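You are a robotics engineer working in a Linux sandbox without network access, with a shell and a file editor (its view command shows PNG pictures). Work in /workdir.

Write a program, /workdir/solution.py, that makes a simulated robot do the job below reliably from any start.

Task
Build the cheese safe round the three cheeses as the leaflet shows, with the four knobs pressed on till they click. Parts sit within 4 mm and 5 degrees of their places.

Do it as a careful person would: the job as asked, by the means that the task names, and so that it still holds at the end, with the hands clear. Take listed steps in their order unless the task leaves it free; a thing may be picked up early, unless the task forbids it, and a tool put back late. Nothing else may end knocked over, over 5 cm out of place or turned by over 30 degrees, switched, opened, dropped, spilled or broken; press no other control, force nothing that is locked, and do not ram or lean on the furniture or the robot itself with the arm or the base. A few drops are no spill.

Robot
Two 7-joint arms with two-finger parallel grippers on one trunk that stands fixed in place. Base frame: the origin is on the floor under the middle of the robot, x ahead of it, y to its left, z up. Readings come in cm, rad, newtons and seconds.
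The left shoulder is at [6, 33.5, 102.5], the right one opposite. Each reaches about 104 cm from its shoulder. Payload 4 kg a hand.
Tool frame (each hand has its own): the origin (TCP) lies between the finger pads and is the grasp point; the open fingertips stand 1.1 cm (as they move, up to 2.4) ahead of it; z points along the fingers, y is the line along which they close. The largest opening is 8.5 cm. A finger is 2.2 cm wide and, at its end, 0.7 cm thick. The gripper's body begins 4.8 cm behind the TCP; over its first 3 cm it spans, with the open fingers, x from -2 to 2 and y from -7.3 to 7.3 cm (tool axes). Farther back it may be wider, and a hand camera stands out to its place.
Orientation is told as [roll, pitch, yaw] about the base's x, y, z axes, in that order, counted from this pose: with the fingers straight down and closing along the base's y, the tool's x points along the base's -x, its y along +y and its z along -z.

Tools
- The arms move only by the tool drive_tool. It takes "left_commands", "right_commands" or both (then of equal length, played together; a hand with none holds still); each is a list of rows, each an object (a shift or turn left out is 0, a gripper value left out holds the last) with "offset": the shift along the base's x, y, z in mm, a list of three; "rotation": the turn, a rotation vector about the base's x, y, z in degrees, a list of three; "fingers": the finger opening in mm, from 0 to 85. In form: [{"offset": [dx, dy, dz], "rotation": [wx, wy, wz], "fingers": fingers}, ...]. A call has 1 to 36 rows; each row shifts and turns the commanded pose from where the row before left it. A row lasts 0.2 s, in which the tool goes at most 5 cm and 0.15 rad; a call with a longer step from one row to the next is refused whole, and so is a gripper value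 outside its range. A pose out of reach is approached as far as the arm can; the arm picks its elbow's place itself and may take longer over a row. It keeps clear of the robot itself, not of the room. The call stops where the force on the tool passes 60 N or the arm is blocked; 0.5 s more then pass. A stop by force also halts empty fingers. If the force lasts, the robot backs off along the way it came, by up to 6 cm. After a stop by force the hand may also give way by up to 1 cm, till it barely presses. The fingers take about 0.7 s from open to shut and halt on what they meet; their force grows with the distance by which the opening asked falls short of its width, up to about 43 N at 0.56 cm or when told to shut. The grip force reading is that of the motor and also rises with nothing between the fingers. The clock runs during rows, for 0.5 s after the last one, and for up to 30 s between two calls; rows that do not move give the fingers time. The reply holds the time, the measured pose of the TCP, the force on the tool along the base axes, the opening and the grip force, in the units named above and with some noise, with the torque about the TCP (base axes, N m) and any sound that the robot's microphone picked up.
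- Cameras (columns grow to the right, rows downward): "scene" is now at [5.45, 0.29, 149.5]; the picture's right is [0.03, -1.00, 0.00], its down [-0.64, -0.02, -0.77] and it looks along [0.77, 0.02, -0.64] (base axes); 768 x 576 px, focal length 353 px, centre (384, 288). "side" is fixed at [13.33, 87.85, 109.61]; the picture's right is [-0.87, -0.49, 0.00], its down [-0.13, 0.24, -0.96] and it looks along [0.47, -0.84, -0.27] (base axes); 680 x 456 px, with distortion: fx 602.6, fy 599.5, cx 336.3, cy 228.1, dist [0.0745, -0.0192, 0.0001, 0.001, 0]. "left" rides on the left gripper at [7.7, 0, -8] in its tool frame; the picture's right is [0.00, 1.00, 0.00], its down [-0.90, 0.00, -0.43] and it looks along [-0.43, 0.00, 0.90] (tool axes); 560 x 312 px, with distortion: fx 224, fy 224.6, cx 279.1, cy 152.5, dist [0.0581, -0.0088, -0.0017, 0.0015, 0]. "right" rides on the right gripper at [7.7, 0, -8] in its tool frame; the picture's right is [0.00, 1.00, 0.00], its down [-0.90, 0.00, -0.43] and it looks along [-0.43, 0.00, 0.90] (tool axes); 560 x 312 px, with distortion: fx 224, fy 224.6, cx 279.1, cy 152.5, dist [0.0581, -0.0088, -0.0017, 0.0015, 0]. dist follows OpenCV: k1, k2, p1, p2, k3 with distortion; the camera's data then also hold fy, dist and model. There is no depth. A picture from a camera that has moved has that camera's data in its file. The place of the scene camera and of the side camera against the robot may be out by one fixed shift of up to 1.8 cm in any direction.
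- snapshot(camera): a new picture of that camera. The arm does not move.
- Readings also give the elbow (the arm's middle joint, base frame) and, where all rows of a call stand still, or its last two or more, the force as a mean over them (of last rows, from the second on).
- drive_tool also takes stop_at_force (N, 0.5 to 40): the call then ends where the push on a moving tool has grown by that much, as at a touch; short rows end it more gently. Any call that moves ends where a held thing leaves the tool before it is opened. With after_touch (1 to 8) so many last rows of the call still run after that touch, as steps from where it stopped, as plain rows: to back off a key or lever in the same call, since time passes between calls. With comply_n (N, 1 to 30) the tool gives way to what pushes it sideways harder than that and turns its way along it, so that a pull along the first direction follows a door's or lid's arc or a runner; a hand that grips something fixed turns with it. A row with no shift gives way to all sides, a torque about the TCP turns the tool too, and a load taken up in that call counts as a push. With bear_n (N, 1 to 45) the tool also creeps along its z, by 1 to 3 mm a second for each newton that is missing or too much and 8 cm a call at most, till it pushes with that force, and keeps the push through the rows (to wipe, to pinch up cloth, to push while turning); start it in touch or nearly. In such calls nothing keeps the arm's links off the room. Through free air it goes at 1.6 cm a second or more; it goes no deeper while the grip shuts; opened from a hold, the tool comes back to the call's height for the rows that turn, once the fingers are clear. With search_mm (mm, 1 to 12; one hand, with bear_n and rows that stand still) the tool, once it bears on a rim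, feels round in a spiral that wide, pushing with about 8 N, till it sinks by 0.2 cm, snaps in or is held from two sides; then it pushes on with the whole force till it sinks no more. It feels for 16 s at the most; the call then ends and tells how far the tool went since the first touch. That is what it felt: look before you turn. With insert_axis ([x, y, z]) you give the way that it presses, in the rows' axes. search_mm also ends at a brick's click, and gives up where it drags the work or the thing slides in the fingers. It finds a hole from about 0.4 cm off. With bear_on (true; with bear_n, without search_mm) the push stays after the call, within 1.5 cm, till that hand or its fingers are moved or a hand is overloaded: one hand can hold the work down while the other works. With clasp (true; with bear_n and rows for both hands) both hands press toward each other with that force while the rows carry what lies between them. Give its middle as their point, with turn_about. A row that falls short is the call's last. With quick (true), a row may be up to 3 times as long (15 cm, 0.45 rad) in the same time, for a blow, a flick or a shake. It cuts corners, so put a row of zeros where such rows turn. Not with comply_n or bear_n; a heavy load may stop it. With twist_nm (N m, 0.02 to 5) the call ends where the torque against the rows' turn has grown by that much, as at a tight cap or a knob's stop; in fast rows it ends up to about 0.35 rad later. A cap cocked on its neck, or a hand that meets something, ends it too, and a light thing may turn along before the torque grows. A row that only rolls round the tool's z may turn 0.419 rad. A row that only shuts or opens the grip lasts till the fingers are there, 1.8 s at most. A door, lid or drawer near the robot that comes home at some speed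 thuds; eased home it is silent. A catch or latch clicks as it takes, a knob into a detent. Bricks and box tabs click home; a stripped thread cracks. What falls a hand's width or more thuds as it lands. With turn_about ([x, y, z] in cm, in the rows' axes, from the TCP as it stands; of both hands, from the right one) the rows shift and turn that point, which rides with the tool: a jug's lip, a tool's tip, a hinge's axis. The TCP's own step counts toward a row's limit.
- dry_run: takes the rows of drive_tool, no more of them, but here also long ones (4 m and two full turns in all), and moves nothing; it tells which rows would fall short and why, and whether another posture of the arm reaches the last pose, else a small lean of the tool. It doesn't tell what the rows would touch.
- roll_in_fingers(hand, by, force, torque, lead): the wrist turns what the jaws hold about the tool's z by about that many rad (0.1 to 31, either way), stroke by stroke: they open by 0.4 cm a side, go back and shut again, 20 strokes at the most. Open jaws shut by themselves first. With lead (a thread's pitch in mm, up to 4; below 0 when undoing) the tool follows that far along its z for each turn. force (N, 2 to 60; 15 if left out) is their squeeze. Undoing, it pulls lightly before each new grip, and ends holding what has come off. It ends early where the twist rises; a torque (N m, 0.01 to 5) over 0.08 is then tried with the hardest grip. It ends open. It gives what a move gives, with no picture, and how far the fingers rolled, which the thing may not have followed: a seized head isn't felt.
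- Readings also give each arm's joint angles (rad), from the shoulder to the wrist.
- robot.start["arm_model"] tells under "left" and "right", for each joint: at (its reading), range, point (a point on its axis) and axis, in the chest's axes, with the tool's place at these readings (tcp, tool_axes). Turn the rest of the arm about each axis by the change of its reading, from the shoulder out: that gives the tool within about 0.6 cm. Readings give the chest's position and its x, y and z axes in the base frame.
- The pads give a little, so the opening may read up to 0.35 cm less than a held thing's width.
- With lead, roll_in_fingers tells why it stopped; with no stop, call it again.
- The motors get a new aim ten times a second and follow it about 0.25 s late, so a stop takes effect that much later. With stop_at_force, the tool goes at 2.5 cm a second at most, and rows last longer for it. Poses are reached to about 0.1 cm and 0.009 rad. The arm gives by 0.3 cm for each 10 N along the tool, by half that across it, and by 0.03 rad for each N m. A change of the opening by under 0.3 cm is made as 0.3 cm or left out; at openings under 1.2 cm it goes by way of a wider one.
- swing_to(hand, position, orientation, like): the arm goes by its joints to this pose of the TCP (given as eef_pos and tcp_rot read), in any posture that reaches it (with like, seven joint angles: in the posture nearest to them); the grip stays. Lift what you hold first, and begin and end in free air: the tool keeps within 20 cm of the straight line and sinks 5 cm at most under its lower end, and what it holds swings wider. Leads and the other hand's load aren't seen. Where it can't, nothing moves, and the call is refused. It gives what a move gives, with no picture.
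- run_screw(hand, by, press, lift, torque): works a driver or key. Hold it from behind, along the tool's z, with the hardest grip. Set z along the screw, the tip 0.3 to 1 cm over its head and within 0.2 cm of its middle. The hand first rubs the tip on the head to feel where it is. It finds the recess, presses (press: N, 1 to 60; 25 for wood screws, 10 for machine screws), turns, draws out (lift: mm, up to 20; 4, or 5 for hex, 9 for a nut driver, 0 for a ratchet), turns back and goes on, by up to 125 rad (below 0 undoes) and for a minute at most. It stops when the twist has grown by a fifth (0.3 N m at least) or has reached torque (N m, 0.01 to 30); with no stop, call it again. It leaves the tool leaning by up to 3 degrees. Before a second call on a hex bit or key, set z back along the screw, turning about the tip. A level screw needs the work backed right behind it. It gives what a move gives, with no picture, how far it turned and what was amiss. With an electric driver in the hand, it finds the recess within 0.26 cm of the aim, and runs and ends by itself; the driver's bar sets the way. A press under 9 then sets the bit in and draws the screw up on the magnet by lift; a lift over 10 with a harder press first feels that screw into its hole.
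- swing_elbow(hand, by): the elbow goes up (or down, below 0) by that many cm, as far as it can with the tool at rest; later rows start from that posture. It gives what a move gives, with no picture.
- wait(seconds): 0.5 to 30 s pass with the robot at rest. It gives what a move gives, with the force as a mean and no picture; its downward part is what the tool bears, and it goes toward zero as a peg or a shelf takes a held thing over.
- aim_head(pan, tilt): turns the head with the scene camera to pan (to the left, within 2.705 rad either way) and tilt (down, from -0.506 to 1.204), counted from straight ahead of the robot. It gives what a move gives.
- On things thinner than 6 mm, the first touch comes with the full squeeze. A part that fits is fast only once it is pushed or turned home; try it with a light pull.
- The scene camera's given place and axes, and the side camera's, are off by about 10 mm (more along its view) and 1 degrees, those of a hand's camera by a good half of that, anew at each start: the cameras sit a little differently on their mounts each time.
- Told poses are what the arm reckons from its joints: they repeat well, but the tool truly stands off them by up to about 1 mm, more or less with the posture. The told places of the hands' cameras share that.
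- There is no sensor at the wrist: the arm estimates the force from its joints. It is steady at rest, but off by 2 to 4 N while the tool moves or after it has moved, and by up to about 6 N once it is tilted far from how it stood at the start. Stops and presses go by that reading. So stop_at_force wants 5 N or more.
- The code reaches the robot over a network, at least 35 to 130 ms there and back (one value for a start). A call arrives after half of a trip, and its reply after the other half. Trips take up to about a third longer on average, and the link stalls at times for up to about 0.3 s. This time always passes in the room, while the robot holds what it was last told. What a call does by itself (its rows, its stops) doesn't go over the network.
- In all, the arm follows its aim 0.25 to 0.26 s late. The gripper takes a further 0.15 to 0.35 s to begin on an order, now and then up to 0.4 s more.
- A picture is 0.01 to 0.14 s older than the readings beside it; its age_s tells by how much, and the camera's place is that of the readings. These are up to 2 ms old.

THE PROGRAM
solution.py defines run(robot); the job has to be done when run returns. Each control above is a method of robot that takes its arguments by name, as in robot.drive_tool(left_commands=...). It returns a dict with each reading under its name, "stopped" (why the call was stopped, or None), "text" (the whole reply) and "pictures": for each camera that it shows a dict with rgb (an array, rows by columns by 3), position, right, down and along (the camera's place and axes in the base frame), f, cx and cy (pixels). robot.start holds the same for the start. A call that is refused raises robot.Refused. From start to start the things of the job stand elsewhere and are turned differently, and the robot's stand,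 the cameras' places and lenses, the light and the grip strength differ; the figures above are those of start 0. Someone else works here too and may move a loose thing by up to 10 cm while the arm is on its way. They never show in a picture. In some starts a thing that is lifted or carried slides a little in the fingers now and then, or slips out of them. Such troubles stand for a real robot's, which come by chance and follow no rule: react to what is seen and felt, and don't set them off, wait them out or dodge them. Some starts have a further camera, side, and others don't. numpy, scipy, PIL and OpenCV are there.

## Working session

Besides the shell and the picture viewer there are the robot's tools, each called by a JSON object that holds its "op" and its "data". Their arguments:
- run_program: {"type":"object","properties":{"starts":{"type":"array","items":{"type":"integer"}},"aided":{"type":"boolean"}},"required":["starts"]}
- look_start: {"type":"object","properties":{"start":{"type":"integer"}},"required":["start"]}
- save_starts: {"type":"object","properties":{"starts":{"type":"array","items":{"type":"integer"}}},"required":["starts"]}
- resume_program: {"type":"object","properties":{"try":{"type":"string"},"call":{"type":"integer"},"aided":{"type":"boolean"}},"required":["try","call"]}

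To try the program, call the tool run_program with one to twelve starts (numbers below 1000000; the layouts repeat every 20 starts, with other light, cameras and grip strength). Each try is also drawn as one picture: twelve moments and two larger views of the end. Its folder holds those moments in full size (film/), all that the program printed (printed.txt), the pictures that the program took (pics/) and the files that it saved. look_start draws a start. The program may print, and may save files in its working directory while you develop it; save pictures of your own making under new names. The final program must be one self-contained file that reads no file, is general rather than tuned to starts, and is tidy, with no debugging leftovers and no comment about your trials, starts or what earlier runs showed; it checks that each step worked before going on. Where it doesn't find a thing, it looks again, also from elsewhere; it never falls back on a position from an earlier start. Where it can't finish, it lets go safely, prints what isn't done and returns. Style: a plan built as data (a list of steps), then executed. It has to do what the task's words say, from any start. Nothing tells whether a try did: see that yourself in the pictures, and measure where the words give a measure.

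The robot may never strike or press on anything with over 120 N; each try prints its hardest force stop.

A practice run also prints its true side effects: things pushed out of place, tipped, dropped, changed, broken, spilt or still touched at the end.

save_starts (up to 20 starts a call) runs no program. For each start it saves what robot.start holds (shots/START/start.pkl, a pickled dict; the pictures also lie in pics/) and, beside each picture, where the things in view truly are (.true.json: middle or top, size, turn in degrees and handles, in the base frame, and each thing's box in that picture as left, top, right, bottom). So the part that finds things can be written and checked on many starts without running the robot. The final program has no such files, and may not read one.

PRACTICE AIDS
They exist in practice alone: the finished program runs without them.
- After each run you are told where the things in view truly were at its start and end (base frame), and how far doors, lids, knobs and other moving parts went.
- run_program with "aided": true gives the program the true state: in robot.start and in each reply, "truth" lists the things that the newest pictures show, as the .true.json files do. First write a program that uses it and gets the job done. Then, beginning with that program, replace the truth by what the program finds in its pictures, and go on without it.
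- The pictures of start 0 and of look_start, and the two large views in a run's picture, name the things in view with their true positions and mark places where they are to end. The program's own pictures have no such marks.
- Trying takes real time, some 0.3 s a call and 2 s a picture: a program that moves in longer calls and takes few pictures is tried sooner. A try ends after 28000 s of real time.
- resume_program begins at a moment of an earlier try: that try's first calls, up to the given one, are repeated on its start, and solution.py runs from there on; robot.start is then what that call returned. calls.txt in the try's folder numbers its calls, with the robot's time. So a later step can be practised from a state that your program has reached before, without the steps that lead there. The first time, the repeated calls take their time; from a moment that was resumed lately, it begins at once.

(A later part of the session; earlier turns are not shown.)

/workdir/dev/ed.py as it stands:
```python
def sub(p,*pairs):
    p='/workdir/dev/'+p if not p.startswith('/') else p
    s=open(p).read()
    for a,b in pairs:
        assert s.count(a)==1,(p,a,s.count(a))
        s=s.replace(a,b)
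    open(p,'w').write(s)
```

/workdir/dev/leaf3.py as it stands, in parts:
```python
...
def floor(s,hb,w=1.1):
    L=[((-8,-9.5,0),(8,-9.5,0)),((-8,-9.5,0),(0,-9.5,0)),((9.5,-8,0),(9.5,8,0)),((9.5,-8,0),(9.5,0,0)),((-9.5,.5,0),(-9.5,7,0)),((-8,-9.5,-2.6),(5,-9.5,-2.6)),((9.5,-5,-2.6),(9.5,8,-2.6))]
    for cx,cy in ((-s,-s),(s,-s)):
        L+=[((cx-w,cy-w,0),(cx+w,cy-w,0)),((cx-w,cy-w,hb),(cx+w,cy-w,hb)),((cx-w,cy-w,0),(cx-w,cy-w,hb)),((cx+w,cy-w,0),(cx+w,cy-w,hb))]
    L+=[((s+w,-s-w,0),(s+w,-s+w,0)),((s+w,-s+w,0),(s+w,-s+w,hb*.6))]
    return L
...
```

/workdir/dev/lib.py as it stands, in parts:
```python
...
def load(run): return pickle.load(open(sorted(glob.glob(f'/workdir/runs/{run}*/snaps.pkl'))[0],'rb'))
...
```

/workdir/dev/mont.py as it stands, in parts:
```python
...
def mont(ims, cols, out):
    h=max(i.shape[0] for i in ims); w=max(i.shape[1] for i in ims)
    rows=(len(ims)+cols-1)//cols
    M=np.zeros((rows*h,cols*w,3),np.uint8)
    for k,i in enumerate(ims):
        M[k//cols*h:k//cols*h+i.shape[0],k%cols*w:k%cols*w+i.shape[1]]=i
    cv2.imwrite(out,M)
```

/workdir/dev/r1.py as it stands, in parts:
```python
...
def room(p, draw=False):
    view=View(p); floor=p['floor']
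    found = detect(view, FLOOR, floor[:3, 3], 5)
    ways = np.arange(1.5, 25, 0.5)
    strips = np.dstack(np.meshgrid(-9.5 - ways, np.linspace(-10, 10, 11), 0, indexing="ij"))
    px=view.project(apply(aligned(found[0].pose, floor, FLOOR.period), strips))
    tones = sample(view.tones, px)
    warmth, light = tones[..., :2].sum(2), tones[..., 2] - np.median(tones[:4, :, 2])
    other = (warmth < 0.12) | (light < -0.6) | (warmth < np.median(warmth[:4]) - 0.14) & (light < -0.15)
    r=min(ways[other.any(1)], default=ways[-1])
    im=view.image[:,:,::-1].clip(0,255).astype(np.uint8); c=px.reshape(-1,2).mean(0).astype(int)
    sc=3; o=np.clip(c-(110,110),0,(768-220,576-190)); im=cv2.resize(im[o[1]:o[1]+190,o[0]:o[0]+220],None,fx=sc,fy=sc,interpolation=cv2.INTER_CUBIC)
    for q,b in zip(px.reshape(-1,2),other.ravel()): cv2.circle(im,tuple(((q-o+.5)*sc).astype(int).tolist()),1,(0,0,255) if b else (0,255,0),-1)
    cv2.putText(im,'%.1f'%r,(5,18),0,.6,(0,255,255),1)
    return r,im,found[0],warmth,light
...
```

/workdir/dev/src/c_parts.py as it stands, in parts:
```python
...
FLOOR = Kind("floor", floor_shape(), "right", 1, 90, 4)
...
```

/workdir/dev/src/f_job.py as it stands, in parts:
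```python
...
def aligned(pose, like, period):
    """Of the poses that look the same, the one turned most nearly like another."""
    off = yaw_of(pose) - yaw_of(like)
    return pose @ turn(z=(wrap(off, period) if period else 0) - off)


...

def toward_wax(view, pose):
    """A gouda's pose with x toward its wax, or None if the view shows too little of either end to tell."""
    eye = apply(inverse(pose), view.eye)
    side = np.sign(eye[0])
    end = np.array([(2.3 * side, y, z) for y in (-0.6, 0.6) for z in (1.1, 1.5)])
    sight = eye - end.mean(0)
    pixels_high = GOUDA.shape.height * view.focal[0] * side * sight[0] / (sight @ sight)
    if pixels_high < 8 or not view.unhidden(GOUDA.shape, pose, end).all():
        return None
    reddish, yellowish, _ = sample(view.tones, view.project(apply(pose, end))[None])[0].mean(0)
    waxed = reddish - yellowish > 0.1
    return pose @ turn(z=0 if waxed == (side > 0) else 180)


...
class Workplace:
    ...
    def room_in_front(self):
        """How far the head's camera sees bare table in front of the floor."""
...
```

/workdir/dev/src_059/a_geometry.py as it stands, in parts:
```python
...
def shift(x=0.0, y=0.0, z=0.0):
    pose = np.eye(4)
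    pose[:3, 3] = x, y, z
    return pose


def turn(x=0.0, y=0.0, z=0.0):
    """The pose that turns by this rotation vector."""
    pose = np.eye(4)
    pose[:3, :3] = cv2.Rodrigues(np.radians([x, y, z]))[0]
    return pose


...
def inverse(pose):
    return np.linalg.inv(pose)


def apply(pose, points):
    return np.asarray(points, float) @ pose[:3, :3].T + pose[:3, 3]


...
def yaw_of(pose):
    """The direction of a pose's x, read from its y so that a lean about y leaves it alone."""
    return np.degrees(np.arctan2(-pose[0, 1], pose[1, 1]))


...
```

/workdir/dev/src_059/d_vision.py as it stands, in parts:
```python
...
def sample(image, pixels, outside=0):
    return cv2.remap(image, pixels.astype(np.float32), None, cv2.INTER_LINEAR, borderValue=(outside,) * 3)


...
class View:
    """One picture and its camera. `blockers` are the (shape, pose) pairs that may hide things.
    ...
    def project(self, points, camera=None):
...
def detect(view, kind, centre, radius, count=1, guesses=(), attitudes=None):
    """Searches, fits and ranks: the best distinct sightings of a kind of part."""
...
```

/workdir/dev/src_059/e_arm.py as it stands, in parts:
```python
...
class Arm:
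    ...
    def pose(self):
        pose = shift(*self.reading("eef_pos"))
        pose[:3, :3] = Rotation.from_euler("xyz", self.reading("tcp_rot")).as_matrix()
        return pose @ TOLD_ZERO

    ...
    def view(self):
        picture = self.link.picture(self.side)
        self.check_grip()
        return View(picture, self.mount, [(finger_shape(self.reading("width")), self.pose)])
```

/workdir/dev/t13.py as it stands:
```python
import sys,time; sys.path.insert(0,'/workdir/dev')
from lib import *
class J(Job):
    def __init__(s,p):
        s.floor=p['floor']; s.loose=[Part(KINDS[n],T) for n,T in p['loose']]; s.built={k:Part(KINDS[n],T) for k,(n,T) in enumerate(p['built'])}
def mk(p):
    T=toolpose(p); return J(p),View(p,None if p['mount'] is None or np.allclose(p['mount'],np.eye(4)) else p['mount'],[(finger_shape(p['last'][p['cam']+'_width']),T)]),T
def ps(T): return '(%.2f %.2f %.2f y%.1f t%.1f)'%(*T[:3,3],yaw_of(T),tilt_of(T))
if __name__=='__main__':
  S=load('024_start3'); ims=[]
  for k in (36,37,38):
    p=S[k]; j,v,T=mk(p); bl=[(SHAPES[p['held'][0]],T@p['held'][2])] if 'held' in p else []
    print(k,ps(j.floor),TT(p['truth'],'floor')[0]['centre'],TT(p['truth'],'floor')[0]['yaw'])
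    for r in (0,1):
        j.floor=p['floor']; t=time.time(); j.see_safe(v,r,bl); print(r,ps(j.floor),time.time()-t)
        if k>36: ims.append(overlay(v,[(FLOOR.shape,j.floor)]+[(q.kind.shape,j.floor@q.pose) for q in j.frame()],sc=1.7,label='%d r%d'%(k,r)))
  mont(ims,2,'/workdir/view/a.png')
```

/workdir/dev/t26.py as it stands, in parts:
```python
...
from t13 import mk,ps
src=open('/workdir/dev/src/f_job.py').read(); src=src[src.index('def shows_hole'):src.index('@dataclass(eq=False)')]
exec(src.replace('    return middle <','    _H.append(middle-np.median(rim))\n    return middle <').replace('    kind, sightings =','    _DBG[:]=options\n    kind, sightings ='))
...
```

View /workdir/view/a.png

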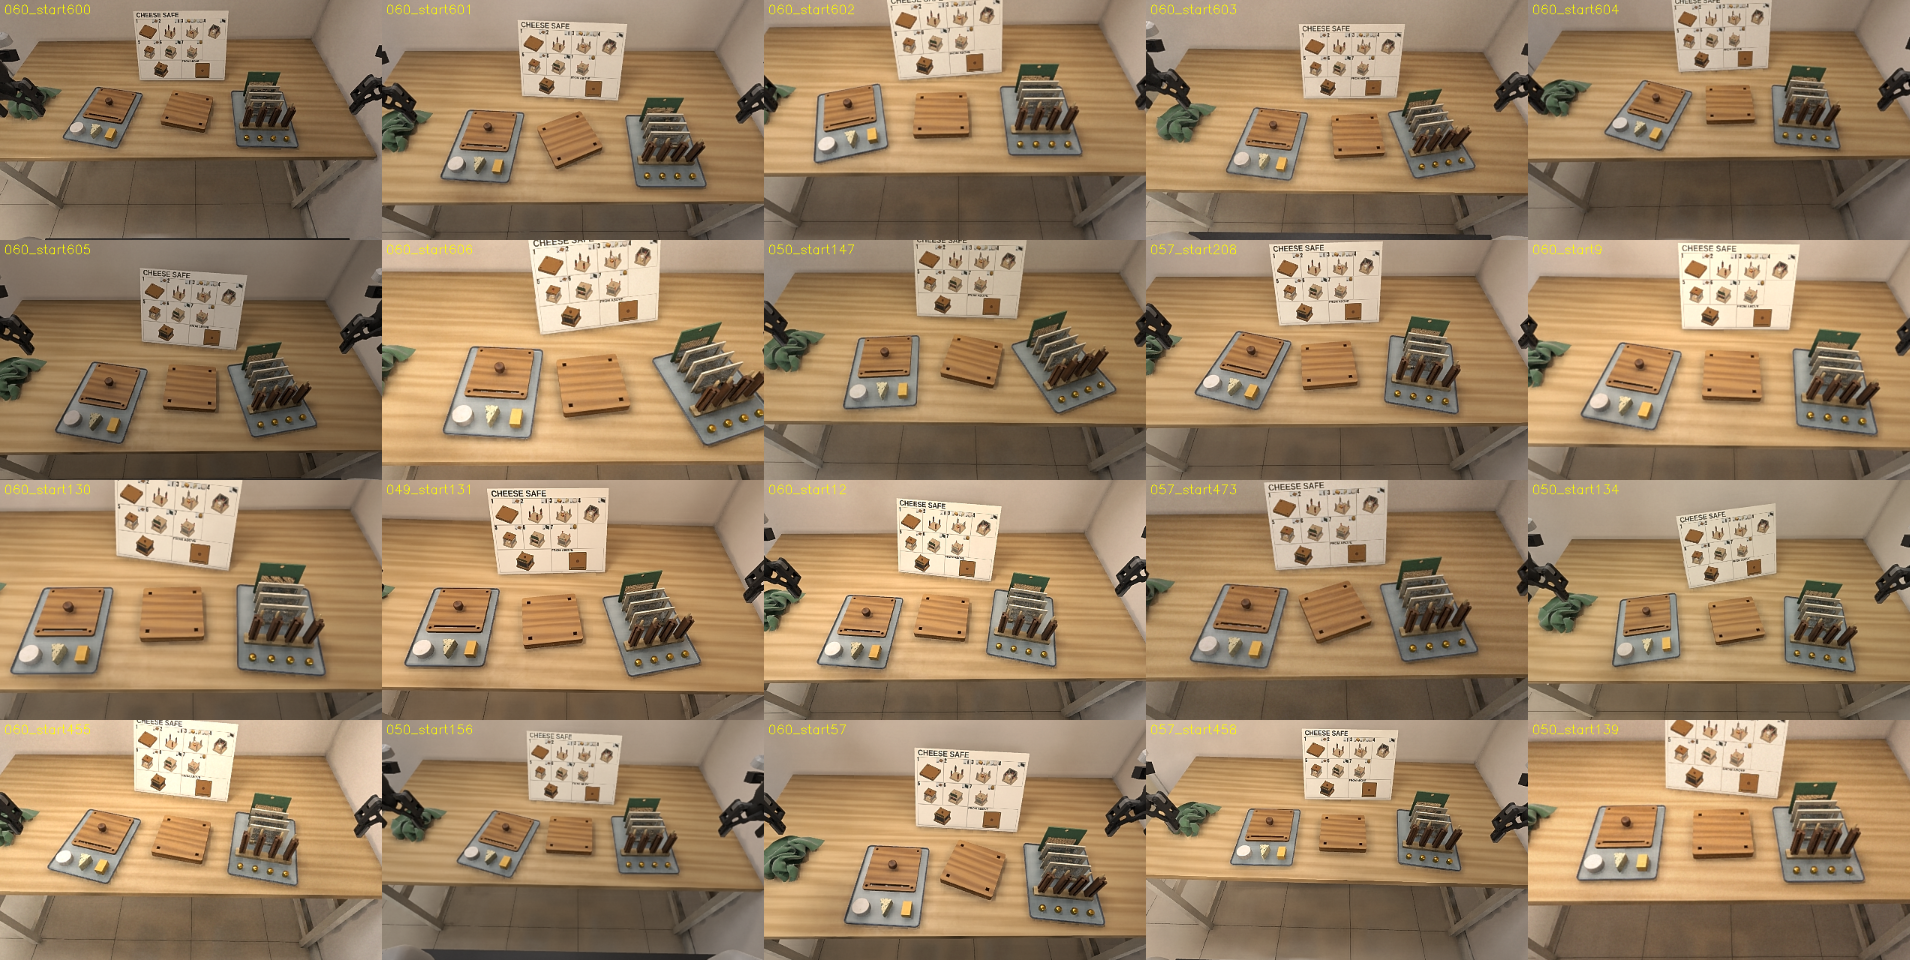

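```bash
cd /workdir && cat > dev/r3.py <<'EOF'
from t13 import *
out=pickle.load(open('/workdir/dev/scenes.pkl','rb'))
def table_edge(view, point, dbg=False):
    ways = np.arange(0, 40, 0.25)
    lines = np.dstack(np.meshgrid(-ways, np.linspace(-35, 35, 71), 0, indexing="ij"))
    frames = [shift(*point) @ turn(z=yaw) for yaw in np.arange(-12, 12.1, 0.5)]
    light = np.array([sample(view.tones, view.project(apply(frame, lines)))[..., 2] for frame in frames])
    steps = np.percentile(light[:, :-4] - light[:, 4:], 25, axis=2)
    prof=steps.max(0)
    first=np.argmax(prof>0.15); k=first+np.argmax(prof[first:first+5]); y=steps[:,k].argmax()
    return frames[y]@shift(-ways[k]-0.5), prof[k], prof[:max(first-4,1)].max(), prof[k+12:].max()
rows=[]
for n in sorted(out,key=lambda n:int(n.split('start')[1])%20):
    for p in out[n]:
        v=View(p); f=detect(v,FLOOR,p['floor'][:3,3],8)[0]
        e,s,b,a=table_edge(v,f.pose[:3,3])
        x0=e[0,3]+np.tan(np.radians(yaw_of(e)))*e[1,3]
        print(int(n.split('start')[1])%20,n,'x0 %.1f yaw %.1f step %.2f before %.2f after %.2f  floor %.1f'%(x0,yaw_of(e),s,b,a,(inverse(e)@f.pose)[0,3]),flush=True)
EOF
cd dev && python3 r3.py > /tmp/r3.txt; awk '{print $8}' /tmp/r3.txt | sort -n | head -5 | xargs; awk '{print $10}' /tmp/r3.txt | sort -n | tail -5| xargs; awk '{a[$1]=a[$1]" "$4"/"$6"/"$14} END{for(k=0;k<20;k++)print k,a[k]}' /tmp/r3.txt
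```

```text
0.40 0.40 0.40 0.41 0.41
0.09 0.09 0.09 0.09 0.09
0  44.3/0.5/22.5 44.3/0.5/22.5 44.1/-0.0/11.8 44.9/-0.5/23.0 44.9/-0.5/23.0 44.8/-0.5/13.8 44.8/-0.5/23.3 44.8/-0.5/23.3 46.4/-0.0/22.8 46.4/-0.0/22.8 46.4/-0.0/13.0 45.9/-0.0/23.0 45.6/-0.5/23.3 45.6/-0.0/23.0 45.5/-0.5/23.0 45.4/-0.5/13.0 45.1/0.5/22.8 45.1/0.5/22.8 45.2/0.5/12.5 45.1/0.5/22.8 45.1/0.5/22.8 45.2/0.5/12.5 45.1/0.5/11.2
1  29.3/0.5/23.5 29.3/0.5/23.5 30.5/1.0/24.7 30.5/1.0/24.8 29.1/0.5/24.0 29.1/0.5/24.0 29.1/0.5/24.0 29.1/0.5/24.0
2  39.8/-0.0/22.8 39.8/-0.0/22.8 39.8/-0.0/22.8 39.8/-0.0/22.8 41.9/-0.5/23.2 41.8/-0.5/23.5 41.2/0.5/22.8 41.4/0.5/22.5 41.0/0.5/22.5 41.0/0.5/22.5 41.0/0.5/22.5 41.0/0.5/22.5
3  29.9/-0.5/22.3 28.2/-0.0/22.8 29.4/-0.0/22.8 29.4/-0.0/22.8 31.4/-0.5/22.8 31.4/-0.5/22.8
4  43.7/-1.0/24.0 43.6/-1.0/24.0 43.8/-1.0/23.7 42.9/1.0/24.0 42.9/1.0/24.0 46.0/1.0/24.8 46.0/1.0/24.8 44.6/-0.5/24.2 44.6/-0.5/24.2 48.4/0.5/25.0 48.4/0.5/25.0 44.9/0.5/24.8 44.9/0.5/24.7 45.0/0.5/33.5 45.0/0.5/17.2 45.1/0.5/25.0 45.3/0.5/25.0 45.1/0.5/25.0 45.1/0.5/25.0
5  24.7/-0.0/24.0 24.2/-1.0/24.0 22.4/0.5/23.5 24.2/-0.5/23.5 24.1/-0.0/23.8 25.0/0.5/23.8 25.1/0.5/23.8
6  28.4/1.5/23.5 30.2/1.0/23.0 30.9/1.0/22.7 30.9/2.5/23.0 28.8/0.5/22.7 28.8/0.5/22.8
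7  34.8/-0.0/23.8 34.2/1.0/23.8 36.7/-0.0/24.5
8  34.5/-0.0/22.5 34.5/-0.0/22.5 36.1/-0.5/22.8 36.1/-0.5/22.8 35.9/0.5/23.3 35.9/0.5/23.2
9  28.6/-0.5/24.0 27.8/-0.0/24.0 27.0/-0.0/24.0 30.8/-0.5/24.0
10  29.7/1.0/23.0 30.2/-0.0/24.5 30.0/-0.0/24.8 30.0/-0.0/24.8
11  28.7/0.5/23.5 28.8/-0.5/23.5
12  28.9/-0.5/24.2 28.4/-1.5/24.2 29.7/0.5/24.2
13  34.2/-0.0/22.2 34.2/-0.0/22.2 33.0/-0.0/23.0 33.0/-0.0/23.0 34.4/1.0/22.2 34.4/1.0/22.2
14  30.7/-1.0/24.2 28.0/-0.0/24.2
15  40.3/0.5/22.5 40.3/1.0/22.5 40.4/1.0/22.5 40.4/1.0/22.5 41.4/1.5/22.8 41.4/1.5/22.8 40.1/-0.5/22.0 39.9/-0.5/22.2 39.9/-0.5/27.5 39.9/-0.5/22.2 39.9/-0.5/22.2 40.1/-0.5/22.0 39.9/-0.5/22.2 39.9/-0.5/14.3
16  38.9/-0.5/23.5 38.9/-0.5/23.5 38.9/-0.5/23.5 41.9/1.5/24.0 41.9/1.5/24.0 41.7/-1.0/23.5 41.6/-1.0/23.5
17  25.2/0.5/23.7 25.2/0.5/23.8 24.3/0.5/24.0 25.2/-1.0/24.0 23.7/-0.5/24.2 25.2/-1.0/24.0 25.2/0.5/23.8 25.2/0.5/23.8
18  44.8/-0.0/22.8 44.8/-0.5/22.8 44.2/-0.5/22.5 44.2/-0.5/22.5 44.1/-1.5/22.3 44.1/-1.5/22.2
19  38.9/-0.0/24.0 38.8/-0.0/24.0 40.2/0.5/23.5 40.2/0.5/23.5
```

```bash
cd /workdir/dev && cat ed.py && python3 - <<'EOF'
from ed import sub
sub('src/f_job.py',
('''def toward_wax(view, pose):''','''def table_edge(view, point):
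    """A frame on the table's front edge, with x toward the back: the first long step to dark in front of a point."""
    ways = np.arange(0, 45, 0.25)
    lines = np.dstack(np.meshgrid(-ways, np.linspace(-35, 35, 71), 0, indexing="ij"))
    frames = [shift(*point) @ turn(z=yaw) for yaw in np.arange(-12, 12.1, 0.5)]
    light = np.array([sample(view.tones, view.project(apply(frame, lines)))[..., 2] for frame in frames])
    steps = np.percentile(light[:, :-4] - light[:, 4:], 25, axis=2)
    first = np.argmax(steps.max(0) > 0.2)
    turned, further = np.unravel_index(steps[:, first:first + 5].argmax(), (len(frames), 5))
    return frames[turned] @ shift(-ways[first + further] - 0.5)


def toward_wax(view, pose):'''),
('''        ways = np.arange(1.5, 25, 0.5)
        strips = np.dstack(np.meshgrid(-9.5 - ways, np.linspace(-10, 10, 11), 0, indexing="ij"))
        tones = sample(view.tones, view.project(apply(aligned(found[0].pose, self.floor, FLOOR.period), strips)))
        warmth, light = tones[..., :2].sum(2), tones[..., 2] - np.median(tones[:4, :, 2])
        other = (warmth < 0.12) | (light < -0.6) | (warmth < np.median(warmth[:4]) - 0.14) & (light < -0.15)
        return min(ways[other.any(1)], default=ways[-1])
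''','''        floor, ways = aligned(found[0].pose, self.floor, FLOOR.period), np.arange(1.5, 25, 0.5)
        strips = apply(floor, np.dstack(np.meshgrid(-9.5 - ways, np.linspace(-10, 10, 11), 0, indexing="ij")))
        tones = sample(view.tones, view.project(strips))
        taken = (tones[..., :2].sum(2) < 0.3) | (tones[..., 2] < -0.7)
        beyond = apply(inverse(table_edge(view, floor[:3, 3])), strips)[..., 0] < 0
        return min(ways[(taken | beyond).any(1)], default=ways[-1])
'''))
EOF
cat > r4.py <<'EOF'
from t13 import *
from r1 import room as old
out=pickle.load(open('/workdir/dev/scenes.pkl','rb'))
class L:
    def __init__(s,p): s.p=p
    def picture(s,c): return s.p
res={}
for n in sorted(out,key=lambda n:int(n.split('start')[1])%20):
    for p in out[n]:
        j=J(p); j.link=L(p); j.use=lambda x:None
        v=View(p); f=detect(v,FLOOR,p['floor'][:3,3],8)[0]; j.floor=aligned(f.pose,p['floor'],90)
        e=table_edge(v,f.pose[:3,3]); g=apply(inverse(e)@j.floor,[(-9.5,10,0),(-9.5,-10,0)])[:,0].min()
        res.setdefault(int(n.split('start')[1])%20,[]).append('%.1f/%.1f/%.1f'%(j.room_in_front(),g,old(dict(p,floor=j.floor))[0]))
for k in res: print(k,*res[k])
EOF
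python3 r4.py
```

```text
def sub(p,*pairs):
    p='/workdir/dev/'+p if not p.startswith('/') else p
    s=open(p).read()
    for a,b in pairs:
        assert s.count(a)==1,(p,a,s.count(a))
        s=s.replace(a,b)
    open(p,'w').write(s)
0 11.5/10.8/13.0 11.5/10.8/13.0 1.5/0.1/3.5 12.0/11.3/12.0 12.0/11.3/12.0 2.5/2.1/2.5 12.0/11.6/14.0 12.0/11.6/13.5 11.5/11.1/12.0 11.5/11.1/12.0 1.5/1.3/2.0 12.0/11.3/14.0 12.0/11.6/14.0 12.0/11.3/12.0 12.0/11.4/12.0 1.5/1.3/3.0 11.5/11.1/12.0 11.5/11.1/12.0 1.5/1.0/4.0 11.5/11.1/12.0 11.5/11.1/12.0 1.5/0.9/9.0 1.5/-0.3/24.5
1 12.0/10.7/12.5 12.0/10.7/12.5 13.5/11.9/13.5 13.5/11.9/13.5 12.5/11.2/13.0 12.5/11.2/13.0 12.5/11.2/13.0 12.5/11.2/13.0
2 13.5/13.0/14.0 13.5/13.0/14.0 13.5/13.0/14.0 13.5/13.0/14.0 13.5/13.5/15.5 13.5/13.7/15.5 13.0/13.1/15.0 13.0/12.8/15.0 13.0/12.8/14.0 13.0/12.8/13.5 13.0/12.8/13.5 13.0/12.8/13.5
3 12.5/12.0/13.5 13.0/12.6/13.0 13.0/12.6/13.5 13.0/12.6/13.5 13.0/12.5/14.5 13.0/12.5/14.5
4 14.5/14.2/15.0 14.5/14.2/15.0 14.5/13.9/15.0 15.0/14.3/15.0 15.0/14.3/15.0 15.5/15.0/17.0 15.5/15.0/17.0 14.5/14.5/15.0 14.5/14.4/15.0 16.5/15.3/18.5 15.5/15.3/16.0 15.0/15.0/15.5 15.0/15.0/15.5 17.0/23.3/16.5 7.5/7.1/1.5 15.0/15.2/15.5 15.0/15.1/15.5 15.0/15.2/15.5 15.0/15.2/15.5
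5 14.5/13.8/15.0 14.0/13.8/14.0 14.0/13.2/14.0 13.5/13.3/14.0 14.0/13.5/14.0 14.0/13.5/14.0 14.0/13.5/14.0
6 13.0/12.7/13.5 12.5/12.3/13.0 12.5/12.1/12.5 12.5/12.3/13.0 12.5/12.0/19.5 12.5/12.0/19.5
7 12.5/12.0/13.0 13.0/11.9/13.0 13.5/12.7/13.5
8 12.5/12.0/14.0 12.5/12.0/14.0 12.5/12.3/13.0 12.5/12.3/13.0 13.0/12.8/14.5 13.0/12.8/14.5
9 14.5/14.2/15.0 14.5/14.2/15.0 14.5/14.2/14.5 14.5/14.2/15.0
10 14.0/13.3/14.0 15.0/14.7/15.5 15.0/15.0/15.5 15.0/15.0/15.5
11 3.5/12.7/13.5 13.0/12.7/13.5
12 14.0/13.6/14.0 14.0/13.6/14.0 14.0/13.6/14.0
13 11.0/9.7/13.5 10.5/9.7/13.5 11.5/10.5/11.5 11.5/10.5/11.5 10.5/9.8/12.5 10.5/9.8/12.5
14 13.5/13.0/14.0 13.5/13.0/14.0
15 11.5/11.2/12.0 11.5/11.1/12.0 11.5/11.1/12.0 11.5/11.1/12.0 12.0/11.4/12.0 12.0/11.4/17.0 11.5/10.6/14.5 11.5/10.9/14.5 16.5/16.1/23.5 11.5/10.9/11.5 11.5/10.9/11.5 11.5/10.6/14.0 11.5/10.9/15.0 2.5/2.4/18.0
16 14.0/13.6/14.0 14.0/13.6/14.0 14.0/13.6/14.0 14.5/14.1/14.5 14.5/14.1/14.5 14.0/13.6/14.5 14.0/13.6/14.0
17 12.5/11.2/12.5 12.5/11.2/12.5 12.5/11.4/13.0 12.5/11.5/13.0 13.0/11.7/13.0 12.5/11.5/13.0 12.5/11.2/12.5 12.5/11.2/12.5
18 13.5/13.1/13.5 13.5/13.2/13.5 13.0/12.9/13.5 13.0/12.9/13.5 13.0/12.7/14.5 13.0/12.7/14.5
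19 14.5/14.2/15.0 14.5/14.2/15.0 14.5/13.7/14.5 14.5/13.7/14.5
```

```bash
cd /workdir/dev && cat > r5.py <<'EOF'
from t13 import *
from r1 import room as old
out=pickle.load(open('/workdir/dev/scenes.pkl','rb'))
ims=[]
for n in out:
    if int(n.split('start')[1])%20==11 or n=='057_start464':
        for p in out[n]:
            v=View(p); f=detect(v,FLOOR,p['floor'][:3,3],8)[0]
            r,im,f,w,l=old(dict(p,floor=aligned(f.pose,p['floor'],90))); ims.append(im); print(n,r); print(w.min(1)[:36].round(2)); print(l.min(1)[:36].round(2))
mont(ims,3,'/workdir/view/a.png')
EOF
python3 r5.py
```

```text
042_start51 13.5
[0.39 0.36 0.34 0.33 0.27 0.26 0.25 0.26 0.27 0.28 0.31 0.29 0.29 0.3  0.31 0.3  0.3  0.31 0.28 0.29 0.29 0.31 0.31 0.31 0.33 0.35 0.37 0.4  0.4  0.4  0.38 0.38 0.37 0.36 0.35 0.36]
[-0.14 -0.09 -0.07 -0.03 -0.01  0.    0.01  0.   -0.01  0.    0.02  0.02  0.02  0.    0.    0.01 -0.01 -0.01 -0.01 -0.02 -0.01 -0.01 -0.01 -0.43 -0.72 -0.82 -0.84 -0.77 -0.82 -0.77 -0.68 -0.77 -0.88
 -0.85 -0.74 -0.7 ]
049_start131 13.5
[0.53 0.53 0.54 0.54 0.52 0.51 0.51 0.51 0.52 0.52 0.54 0.53 0.52 0.54 0.53 0.52 0.52 0.52 0.52 0.52 0.51 0.52 0.49 0.53 0.54 0.51 0.5  0.49 0.48 0.47 0.46 0.45 0.45 0.44 0.45 0.44]
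[-0.16 -0.06 -0.05 -0.02 -0.    0.01  0.02  0.02  0.    0.01  0.04  0.02  0.03  0.    0.01  0.02 -0.   -0.01 -0.01 -0.02 -0.02 -0.01 -0.01 -0.52 -0.71 -0.75 -0.79 -0.8  -0.91 -0.89 -0.77 -0.56 -0.59
 -0.7  -0.79 -0.88]
057_start464 15.5
[0.51 0.49 0.5  0.51 0.52 0.55 0.54 0.52 0.51 0.5  0.5  0.49 0.5  0.5  0.51 0.54 0.53 0.52 0.49 0.5  0.5  0.5  0.49 0.5  0.5  0.52 0.48 0.5  0.62 0.65 0.54 0.39 0.37 0.38 0.36 0.4 ]
[-0.3  -0.08 -0.01 -0.   -0.02 -0.05 -0.03 -0.05 -0.03 -0.    0.04  0.07  0.08  0.05  0.   -0.03 -0.06 -0.05 -0.04 -0.06 -0.05 -0.05 -0.01  0.03  0.05 -0.   -0.05 -0.47 -0.87 -0.85 -0.92 -1.02 -1.03
 -0.98 -0.91 -0.83]
057_start464 15.5
[0.51 0.49 0.49 0.52 0.53 0.55 0.55 0.53 0.51 0.5  0.49 0.5  0.51 0.51 0.53 0.54 0.54 0.53 0.5  0.5  0.5  0.5  0.5  0.5  0.51 0.52 0.5  0.52 0.63 0.65 0.51 0.4  0.37 0.35 0.37 0.39]
[-0.32 -0.09 -0.01 -0.01 -0.02 -0.04 -0.04 -0.04 -0.04 -0.    0.03  0.06  0.08  0.05  0.   -0.05 -0.06 -0.05 -0.04 -0.07 -0.06 -0.07 -0.02  0.02  0.04 -0.   -0.06 -0.46 -0.89 -0.84 -0.91 -1.03 -1.06
 -1.   -0.91 -0.84]
057_start464 16.5
[0.53 0.53 0.53 0.52 0.53 0.54 0.55 0.56 0.53 0.51 0.51 0.5  0.5  0.53 0.52 0.53 0.54 0.5  0.5  0.5  0.52 0.51 0.52 0.53 0.54 0.51 0.51 0.5  0.49 0.41 0.34 0.28 0.23 0.25 0.37 0.49]
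[-0.17 -0.07 -0.02  0.02  0.02  0.02  0.01  0.01 -0.02 -0.04 -0.06 -0.03  0.04  0.07  0.05  0.03 -0.01 -0.05 -0.12 -0.07 -0.    0.   -0.02 -0.06 -0.12 -0.18 -0.21 -0.2  -0.18 -0.14 -0.16 -0.17 -0.29
 -0.41 -0.47 -0.38]
057_start464 1.5
[0.35 0.38 0.48 0.53 0.52 0.51 0.5  0.51 0.51 0.51 0.52 0.51 0.52 0.53 0.54 0.4  0.37 0.35 0.36 0.38 0.39 0.39 0.41 0.41 0.4  0.4  0.4  0.39 0.39 0.39 0.39 0.41 0.4  0.4  0.4  0.41]
[-0.19 -0.1  -0.15 -0.12 -0.1  -0.03  0.04  0.05  0.1   0.15  0.13  0.06 -0.69 -0.67 -0.62 -0.78 -0.85 -0.86 -0.88 -0.84 -0.75 -0.67 -0.64 -0.63 -0.61 -0.63 -0.63 -0.65 -0.68 -0.65 -0.65 -0.76 -0.86
 -0.8  -0.74 -0.71]
```

View /workdir/view/a.png

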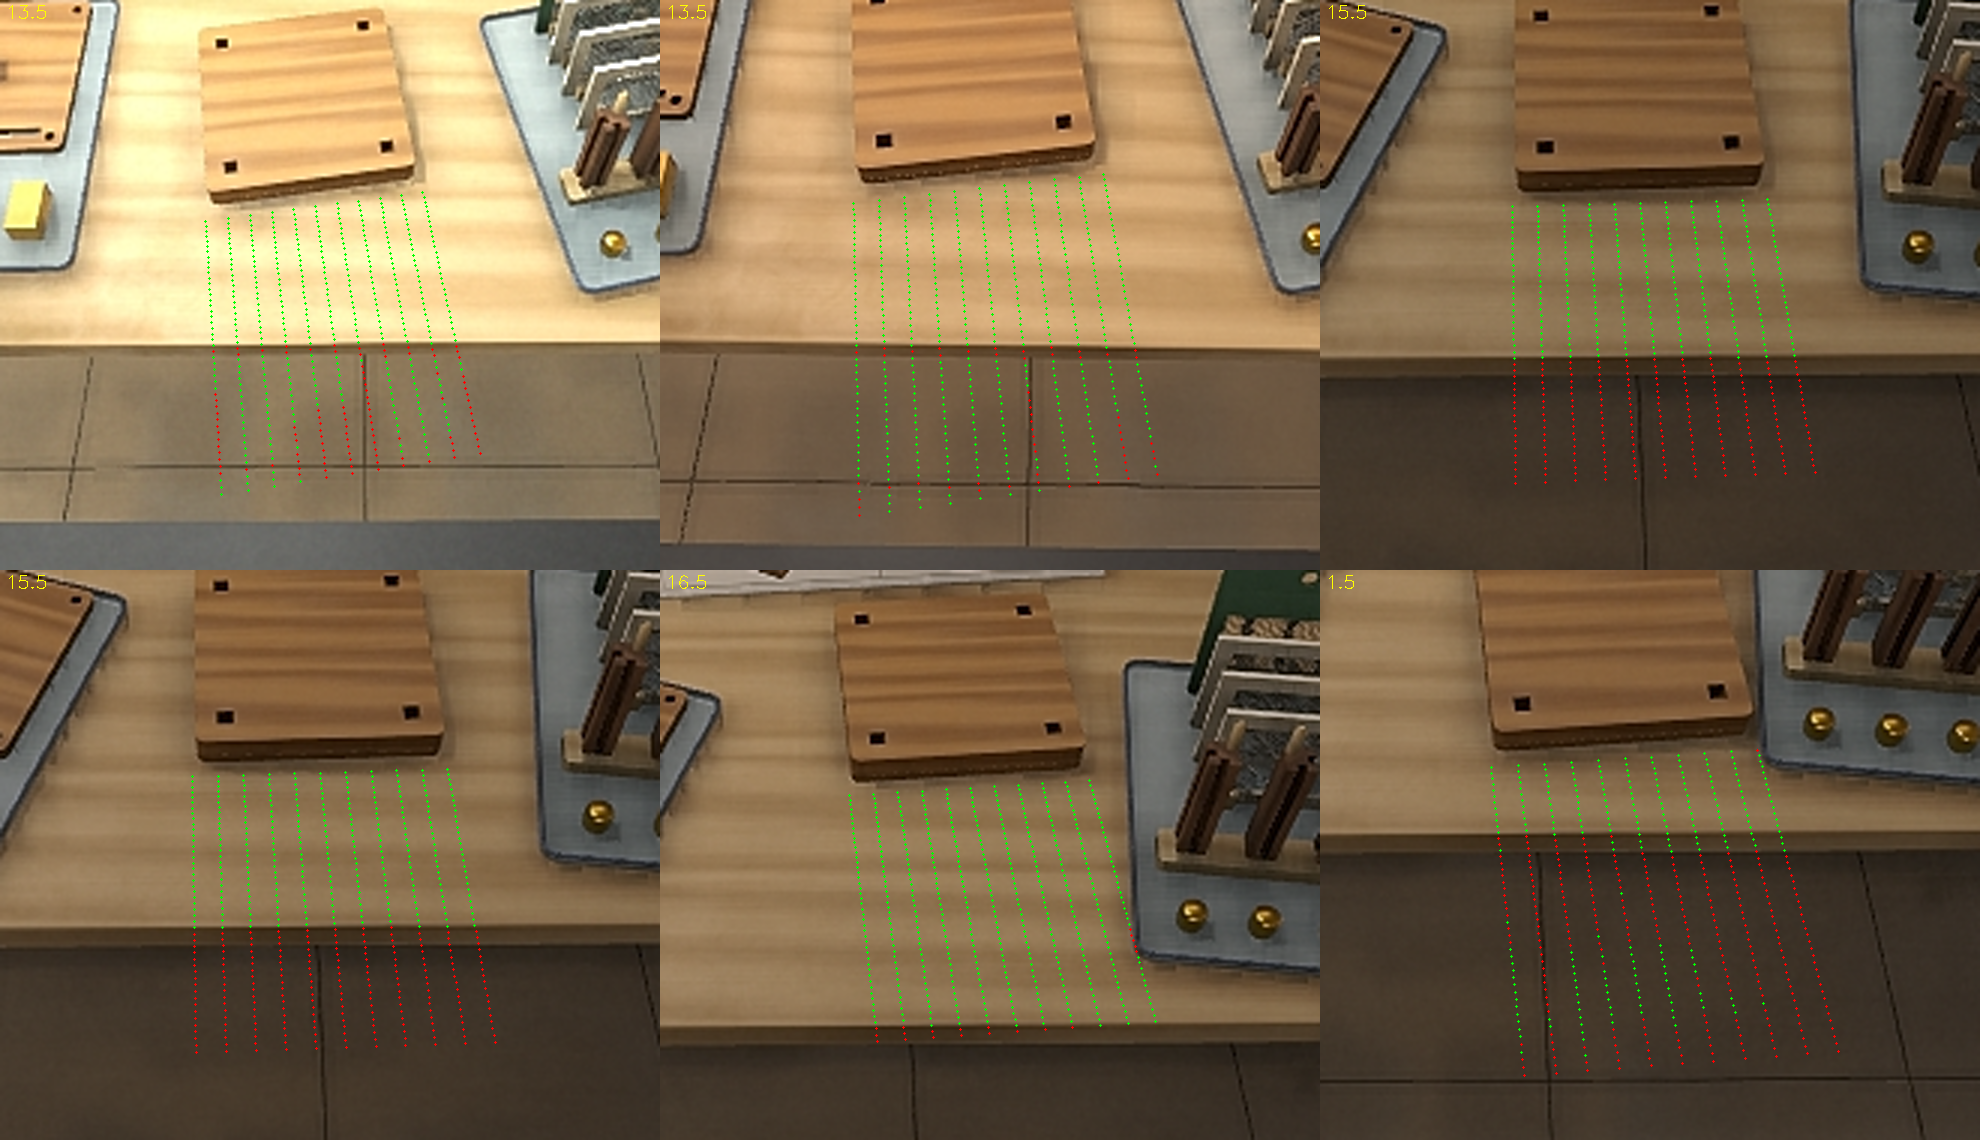

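```bash
cd /workdir/dev && python3 - <<'EOF'
from ed import sub
sub('src/f_job.py',
('''        taken = (tones[..., :2].sum(2) < 0.3) | (tones[..., 2] < -0.7)
''','''        warmth, light = tones[..., :2].sum(2), tones[..., 2]
        taken = (warmth < 0.12) | (light < -0.7) | (warmth < 0.35) & (light < -0.15)
'''))
EOF
python3 r4.py | awk '{s=$1; for(i=2;i<=NF;i++){split($i,a,"/"); if(a[1]-a[2]>1.7||a[1]-a[2]<-0.5) s=s" "$i}; print s}' | xargs; grep -n -E "STRAY|INJECT|SLIP|TROUBLE|lying|== " ../runs/060_start600/log.txt | cut -c1-170 | sed -n 8,70p
```

```text
0 1.5/-0.3/24.5 1 2 3 4 17.5/23.3/16.5 1.5/7.1/1.5 5 6 7 8 9 10 11 12 13 14 15 16 17 18 19
69:== note where the rack is  (call 161, 439 s real)
70:== stand the back left post  (call 161, 439 s real)
84:== stand the back right post  (call 198, 489 s real)
99:== stand the front left post  (call 235, 529 s real)
105:  INJECT 0.0 (58.06 -36.23 102.84 y87.9 t0.3)
107:  TROUBLE Trouble('injected drop')
108:  SLIP front left post tool (58.07 -36.22 102.83 y87.9 t0.3) picked (58.09 -36.23 74.44 y-1.7 t0.2)
110:== stand the front left post  (call 259, 549 s real)
300:  TROUBLE Trouble('the post is not where it was seen')
301:== stand the front left post  (call 1624, 2065 s real)
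471:== stand the front right post  (call 2915, 3268 s real)
509:  TROUBLE Trouble('the post would not go in')
510:== stand the front right post  (call 3016, 3359 s real)
535:  TROUBLE Trouble('the post would not go in')
536:== stand the front right post  (call 3086, 3423 s real)
564:  TROUBLE Trouble('the post would not go in')
565:== stand the front right post  (call 3162, 3497 s real)
```

```bash
cd /workdir/dev && cat src/b_shapes.py | sed -n 1,141p; cat p2.py | head -30
```

```text
# ---------------------------------------------------------------- what the parts look like

def oblong(x, y, centre=(0, 0)):
    return np.array([(x, y), (-x, y), (-x, -y), (x, -y)]) / 2 + centre


def circle(radius, centre=(0, 0), count=24):
    angles = np.linspace(0, 2 * np.pi, count, endpoint=False)
    return radius * np.c_[np.cos(angles), np.sin(angles)] + centre


def rounded(side, radius):
    arcs = circle(radius, count=16)
    return np.array([corner + arcs[(4 * k + n) % 16]
                     for k, corner in enumerate(oblong(side - 2 * radius, side - 2 * radius))
                     for n in range(5)])


def at_height(outline, z):
    return np.c_[outline, np.full(len(outline), z)]


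def along(path, step):
    """Evenly spaced points on a path, off its corners, and the path's direction at each."""
    legs = np.diff(path, axis=0)
    ends = np.r_[0, np.cumsum(np.linalg.norm(legs, axis=1))]
    count = max(1, round(ends[-1] / step))
    places = (np.arange(count) + 0.5) * ends[-1] / count
    leg = np.searchsorted(ends, places) - 1
    return path[leg] + unit(legs[leg]) * (places - ends[leg])[:, None], unit(legs[leg])


class Shape:
    """Convex bodies that hide what lies behind them, with the edges and colours that they show."""

    def __init__(self, step=0.5):
        self.step, self.height = step, 0.0
        self.faces, self.clouds, self.lines, self.patches, self.telltales = [], [], [], [], []

    def body(self, corners):
        self.height = max(self.height, corners[:, 2].max())
        self.faces.append(np.unique(ConvexHull(corners).equations.round(5), axis=0))
        return self

    def block(self, outline, bottom, top):
        return self.body(np.r_[at_height(outline, bottom), at_height(outline, top)])

    def line(self, a, b, step=None):
        self.lines.append(along(np.array([a, b], float), step or self.step))
        return self

    def polygon(self, corners, step=None):
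        for a, b in zip(corners, np.roll(corners, -1, 0)):
            self.line(a, b, step)
        return self

    def curve(self, path, step=None):
        self.lines.append(along(np.r_[path, path[:1]], step or self.step))
        return self

    def uprights(self, outline, bottom, top, step=None):
        for x, y in outline:
            self.line((x, y, bottom), (x, y, top), step)
        return self

    def prism(self, outline, bottom, top):
        self.block(outline, bottom, top).uprights(outline, bottom, top)
        return self.polygon(at_height(outline, top)).polygon(at_height(outline, bottom))

    def turned(self, profile, centre=(0, 0), step=None):
        """A round body from its (radius, height) rings; its edge is its outline as seen."""
        rings = lambda count: np.concatenate([at_height(circle(r, centre, count), z) for r, z in profile])
        self.clouds.append((rings(36), step or self.step))
        return self.body(rings(12))

    def patch(self, colour, points, present=True):
        """Points where a colour shows, or where it must have ended."""
        self.patches.append((colour, np.asarray(points, float), present))
        return self

    def telltale(self, colour, points):
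        """A patch that may be hidden, but where it isn't, tells a true pose from one that looks much like it."""
        self.telltales.append((colour, np.asarray(points, float)))
        return self

    def moved(self, pose):
        """The same shape in another attitude."""
        shape = Shape(self.step)
        shape.faces = [faces @ inverse(pose) for faces in self.faces]
        shape.clouds = [(apply(pose, cloud), step) for cloud, step in self.clouds]
        shape.lines = [(apply(pose, points), directions @ pose[:3, :3].T) for points, directions in self.lines]
        shape.patches = [(colour, apply(pose, points), present) for colour, points, present in self.patches]
        shape.height = max(cloud[:, 2].max() for cloud, _ in shape.clouds)
        return shape

    def edges(self, eye):
        """Points on the edges, and their directions, for an eye in the shape's own frame."""
        lines = list(self.lines)
        for cloud, step in self.clouds:
            ahead = unit(cloud.mean(0) - eye)
            sideways = np.linalg.svd(ahead[None])[2][1:]
            flat = (cloud - eye) @ sideways.T / ((cloud - eye) @ ahead)[:, None]
            ring = cv2.convexHull(flat.astype(np.float32), returnPoints=False)[:, 0]
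            lines.append(along(cloud[np.r_[ring, ring[0]]], step))
        return tuple(np.concatenate(column) for column in zip(*lines))

    def hides(self, eye, points, margin):
        """Which points the bodies, grown by the margin, hide from the eye."""
        hidden = np.zeros(len(points), bool)
        for faces in self.faces:
            height = faces[:, :3] @ eye + faces[:, 3] - margin
            rate = (points - eye) @ faces[:, :3].T
            crossing = -height / np.where(abs(rate) < 1e-9, 1e-9, rate)
            enters = np.where(rate < 0, crossing, 0).max(1)
            leaves = np.where(rate >= 0, crossing, 1).min(1)
            hidden |= enters < np.minimum(leaves, 1)
        return hidden

    def holds(self, points, margin):
        """Whether any of the points lies within the margin of a body."""
        return any(((points @ faces[:, :3].T + faces[:, 3]).max(1) < margin).any() for faces in self.faces)


class Assembly:
    """Shapes fixed to each other. The last flat one among them lends its colours to a search."""

    def __init__(self, members):
        self.members = members
        shape, pose = max(members, key=lambda member: ("oak" in (p[0] for p in member[0].patches), member[1][2, 3]))
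        self.patches = [(colour, apply(pose, points), present) for colour, points, present in shape.patches]

    def edges(self, eye):
        found = [(shape.edges(apply(inverse(pose), eye)), pose) for shape, pose in self.members]
        return (np.concatenate([apply(pose, points) for (points, _), pose in found]),
                np.concatenate([directions @ pose[:3, :3].T for (_, directions), pose in found]))

    def hides(self, eye, points, margin):
        return np.any([shape.hides(apply(inverse(pose), eye), apply(inverse(pose), points), margin)
                       for shape, pose in self.members], 0)

from t13 import *
import glob
class R: pass
def job_from(run):
    f=sorted(glob.glob(f'/workdir/runs/{run}*/states.pkl'))[0]; st=[s for s in pickle.load(open(f,'rb')) if 'stand the front right' in s['what']][0]
    r=R(); r.start={'arm_model':st['model'],'chest position':np.array([0,0,102.5])}; j=Job(r); j.floor=st['floor']; j.rack=st['rack']
    j.loose=[Part(KINDS[n],T) for n,T in st['loose'] if n!='post']; j.built={n:Part(SEATS[n][0],T) for n,T in st['built'].items()}
    return j
if __name__=='__main__':
  runs=sorted({int(f.split('start')[-1])%20:f.split('/')[-1] for f in sorted(glob.glob('/workdir/runs/049*')+glob.glob('/workdir/runs/05[07]*')+glob.glob('/workdir/runs/044*'))}.items())
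  name='front right post'
  for lay,run in runs:
    j=job_from(run); post=Part(LYING_POST,j.rack@shift(-8,-3,.8)@turn(z=170)@turn(y=8),75.2); j.loose.append(post); t=time.time()
    g=j.best_grasp(post,name); out=f'{lay} floor {j.floor[:2,3].round()} '
    if g:
        out+='move lean %.0f cost %.1f h%.0f->%.0f (%.1f s)'%(tilt_of(g.grip),g.cost,heading_of(g.tool),heading_of(j.floor@g.seat@g.grip),time.time()-t)
        p2=g.left_at(j.floor@g.seat); j.loose[-1]=p2; g=j.best_grasp(p2,name)
        a=j.arms['right']; L=j.floor@g.seat@g.grip
        out+=' | %s cost %.1f h%.0f lean %.0f slack %.1f -> h%.0f slack %.1f'%(g.purpose,g.cost,heading_of(g.tool),tilt_of(g.tool),a.slack(g.tool),heading_of(L),a.slack(L))
        p3=g.left_at(j.floor@g.seat); j.loose[-1]=p3; out+=' | '+str([round(getattr(j.best_grasp(replace(p3,pose=p3.pose@turn(z=yaw_of(g.seat)+yaw_of(j.floor)+y)) if 0 else p3,name),'cost',-1),1) for y in (0,)])
    print(out,flush=True)
```

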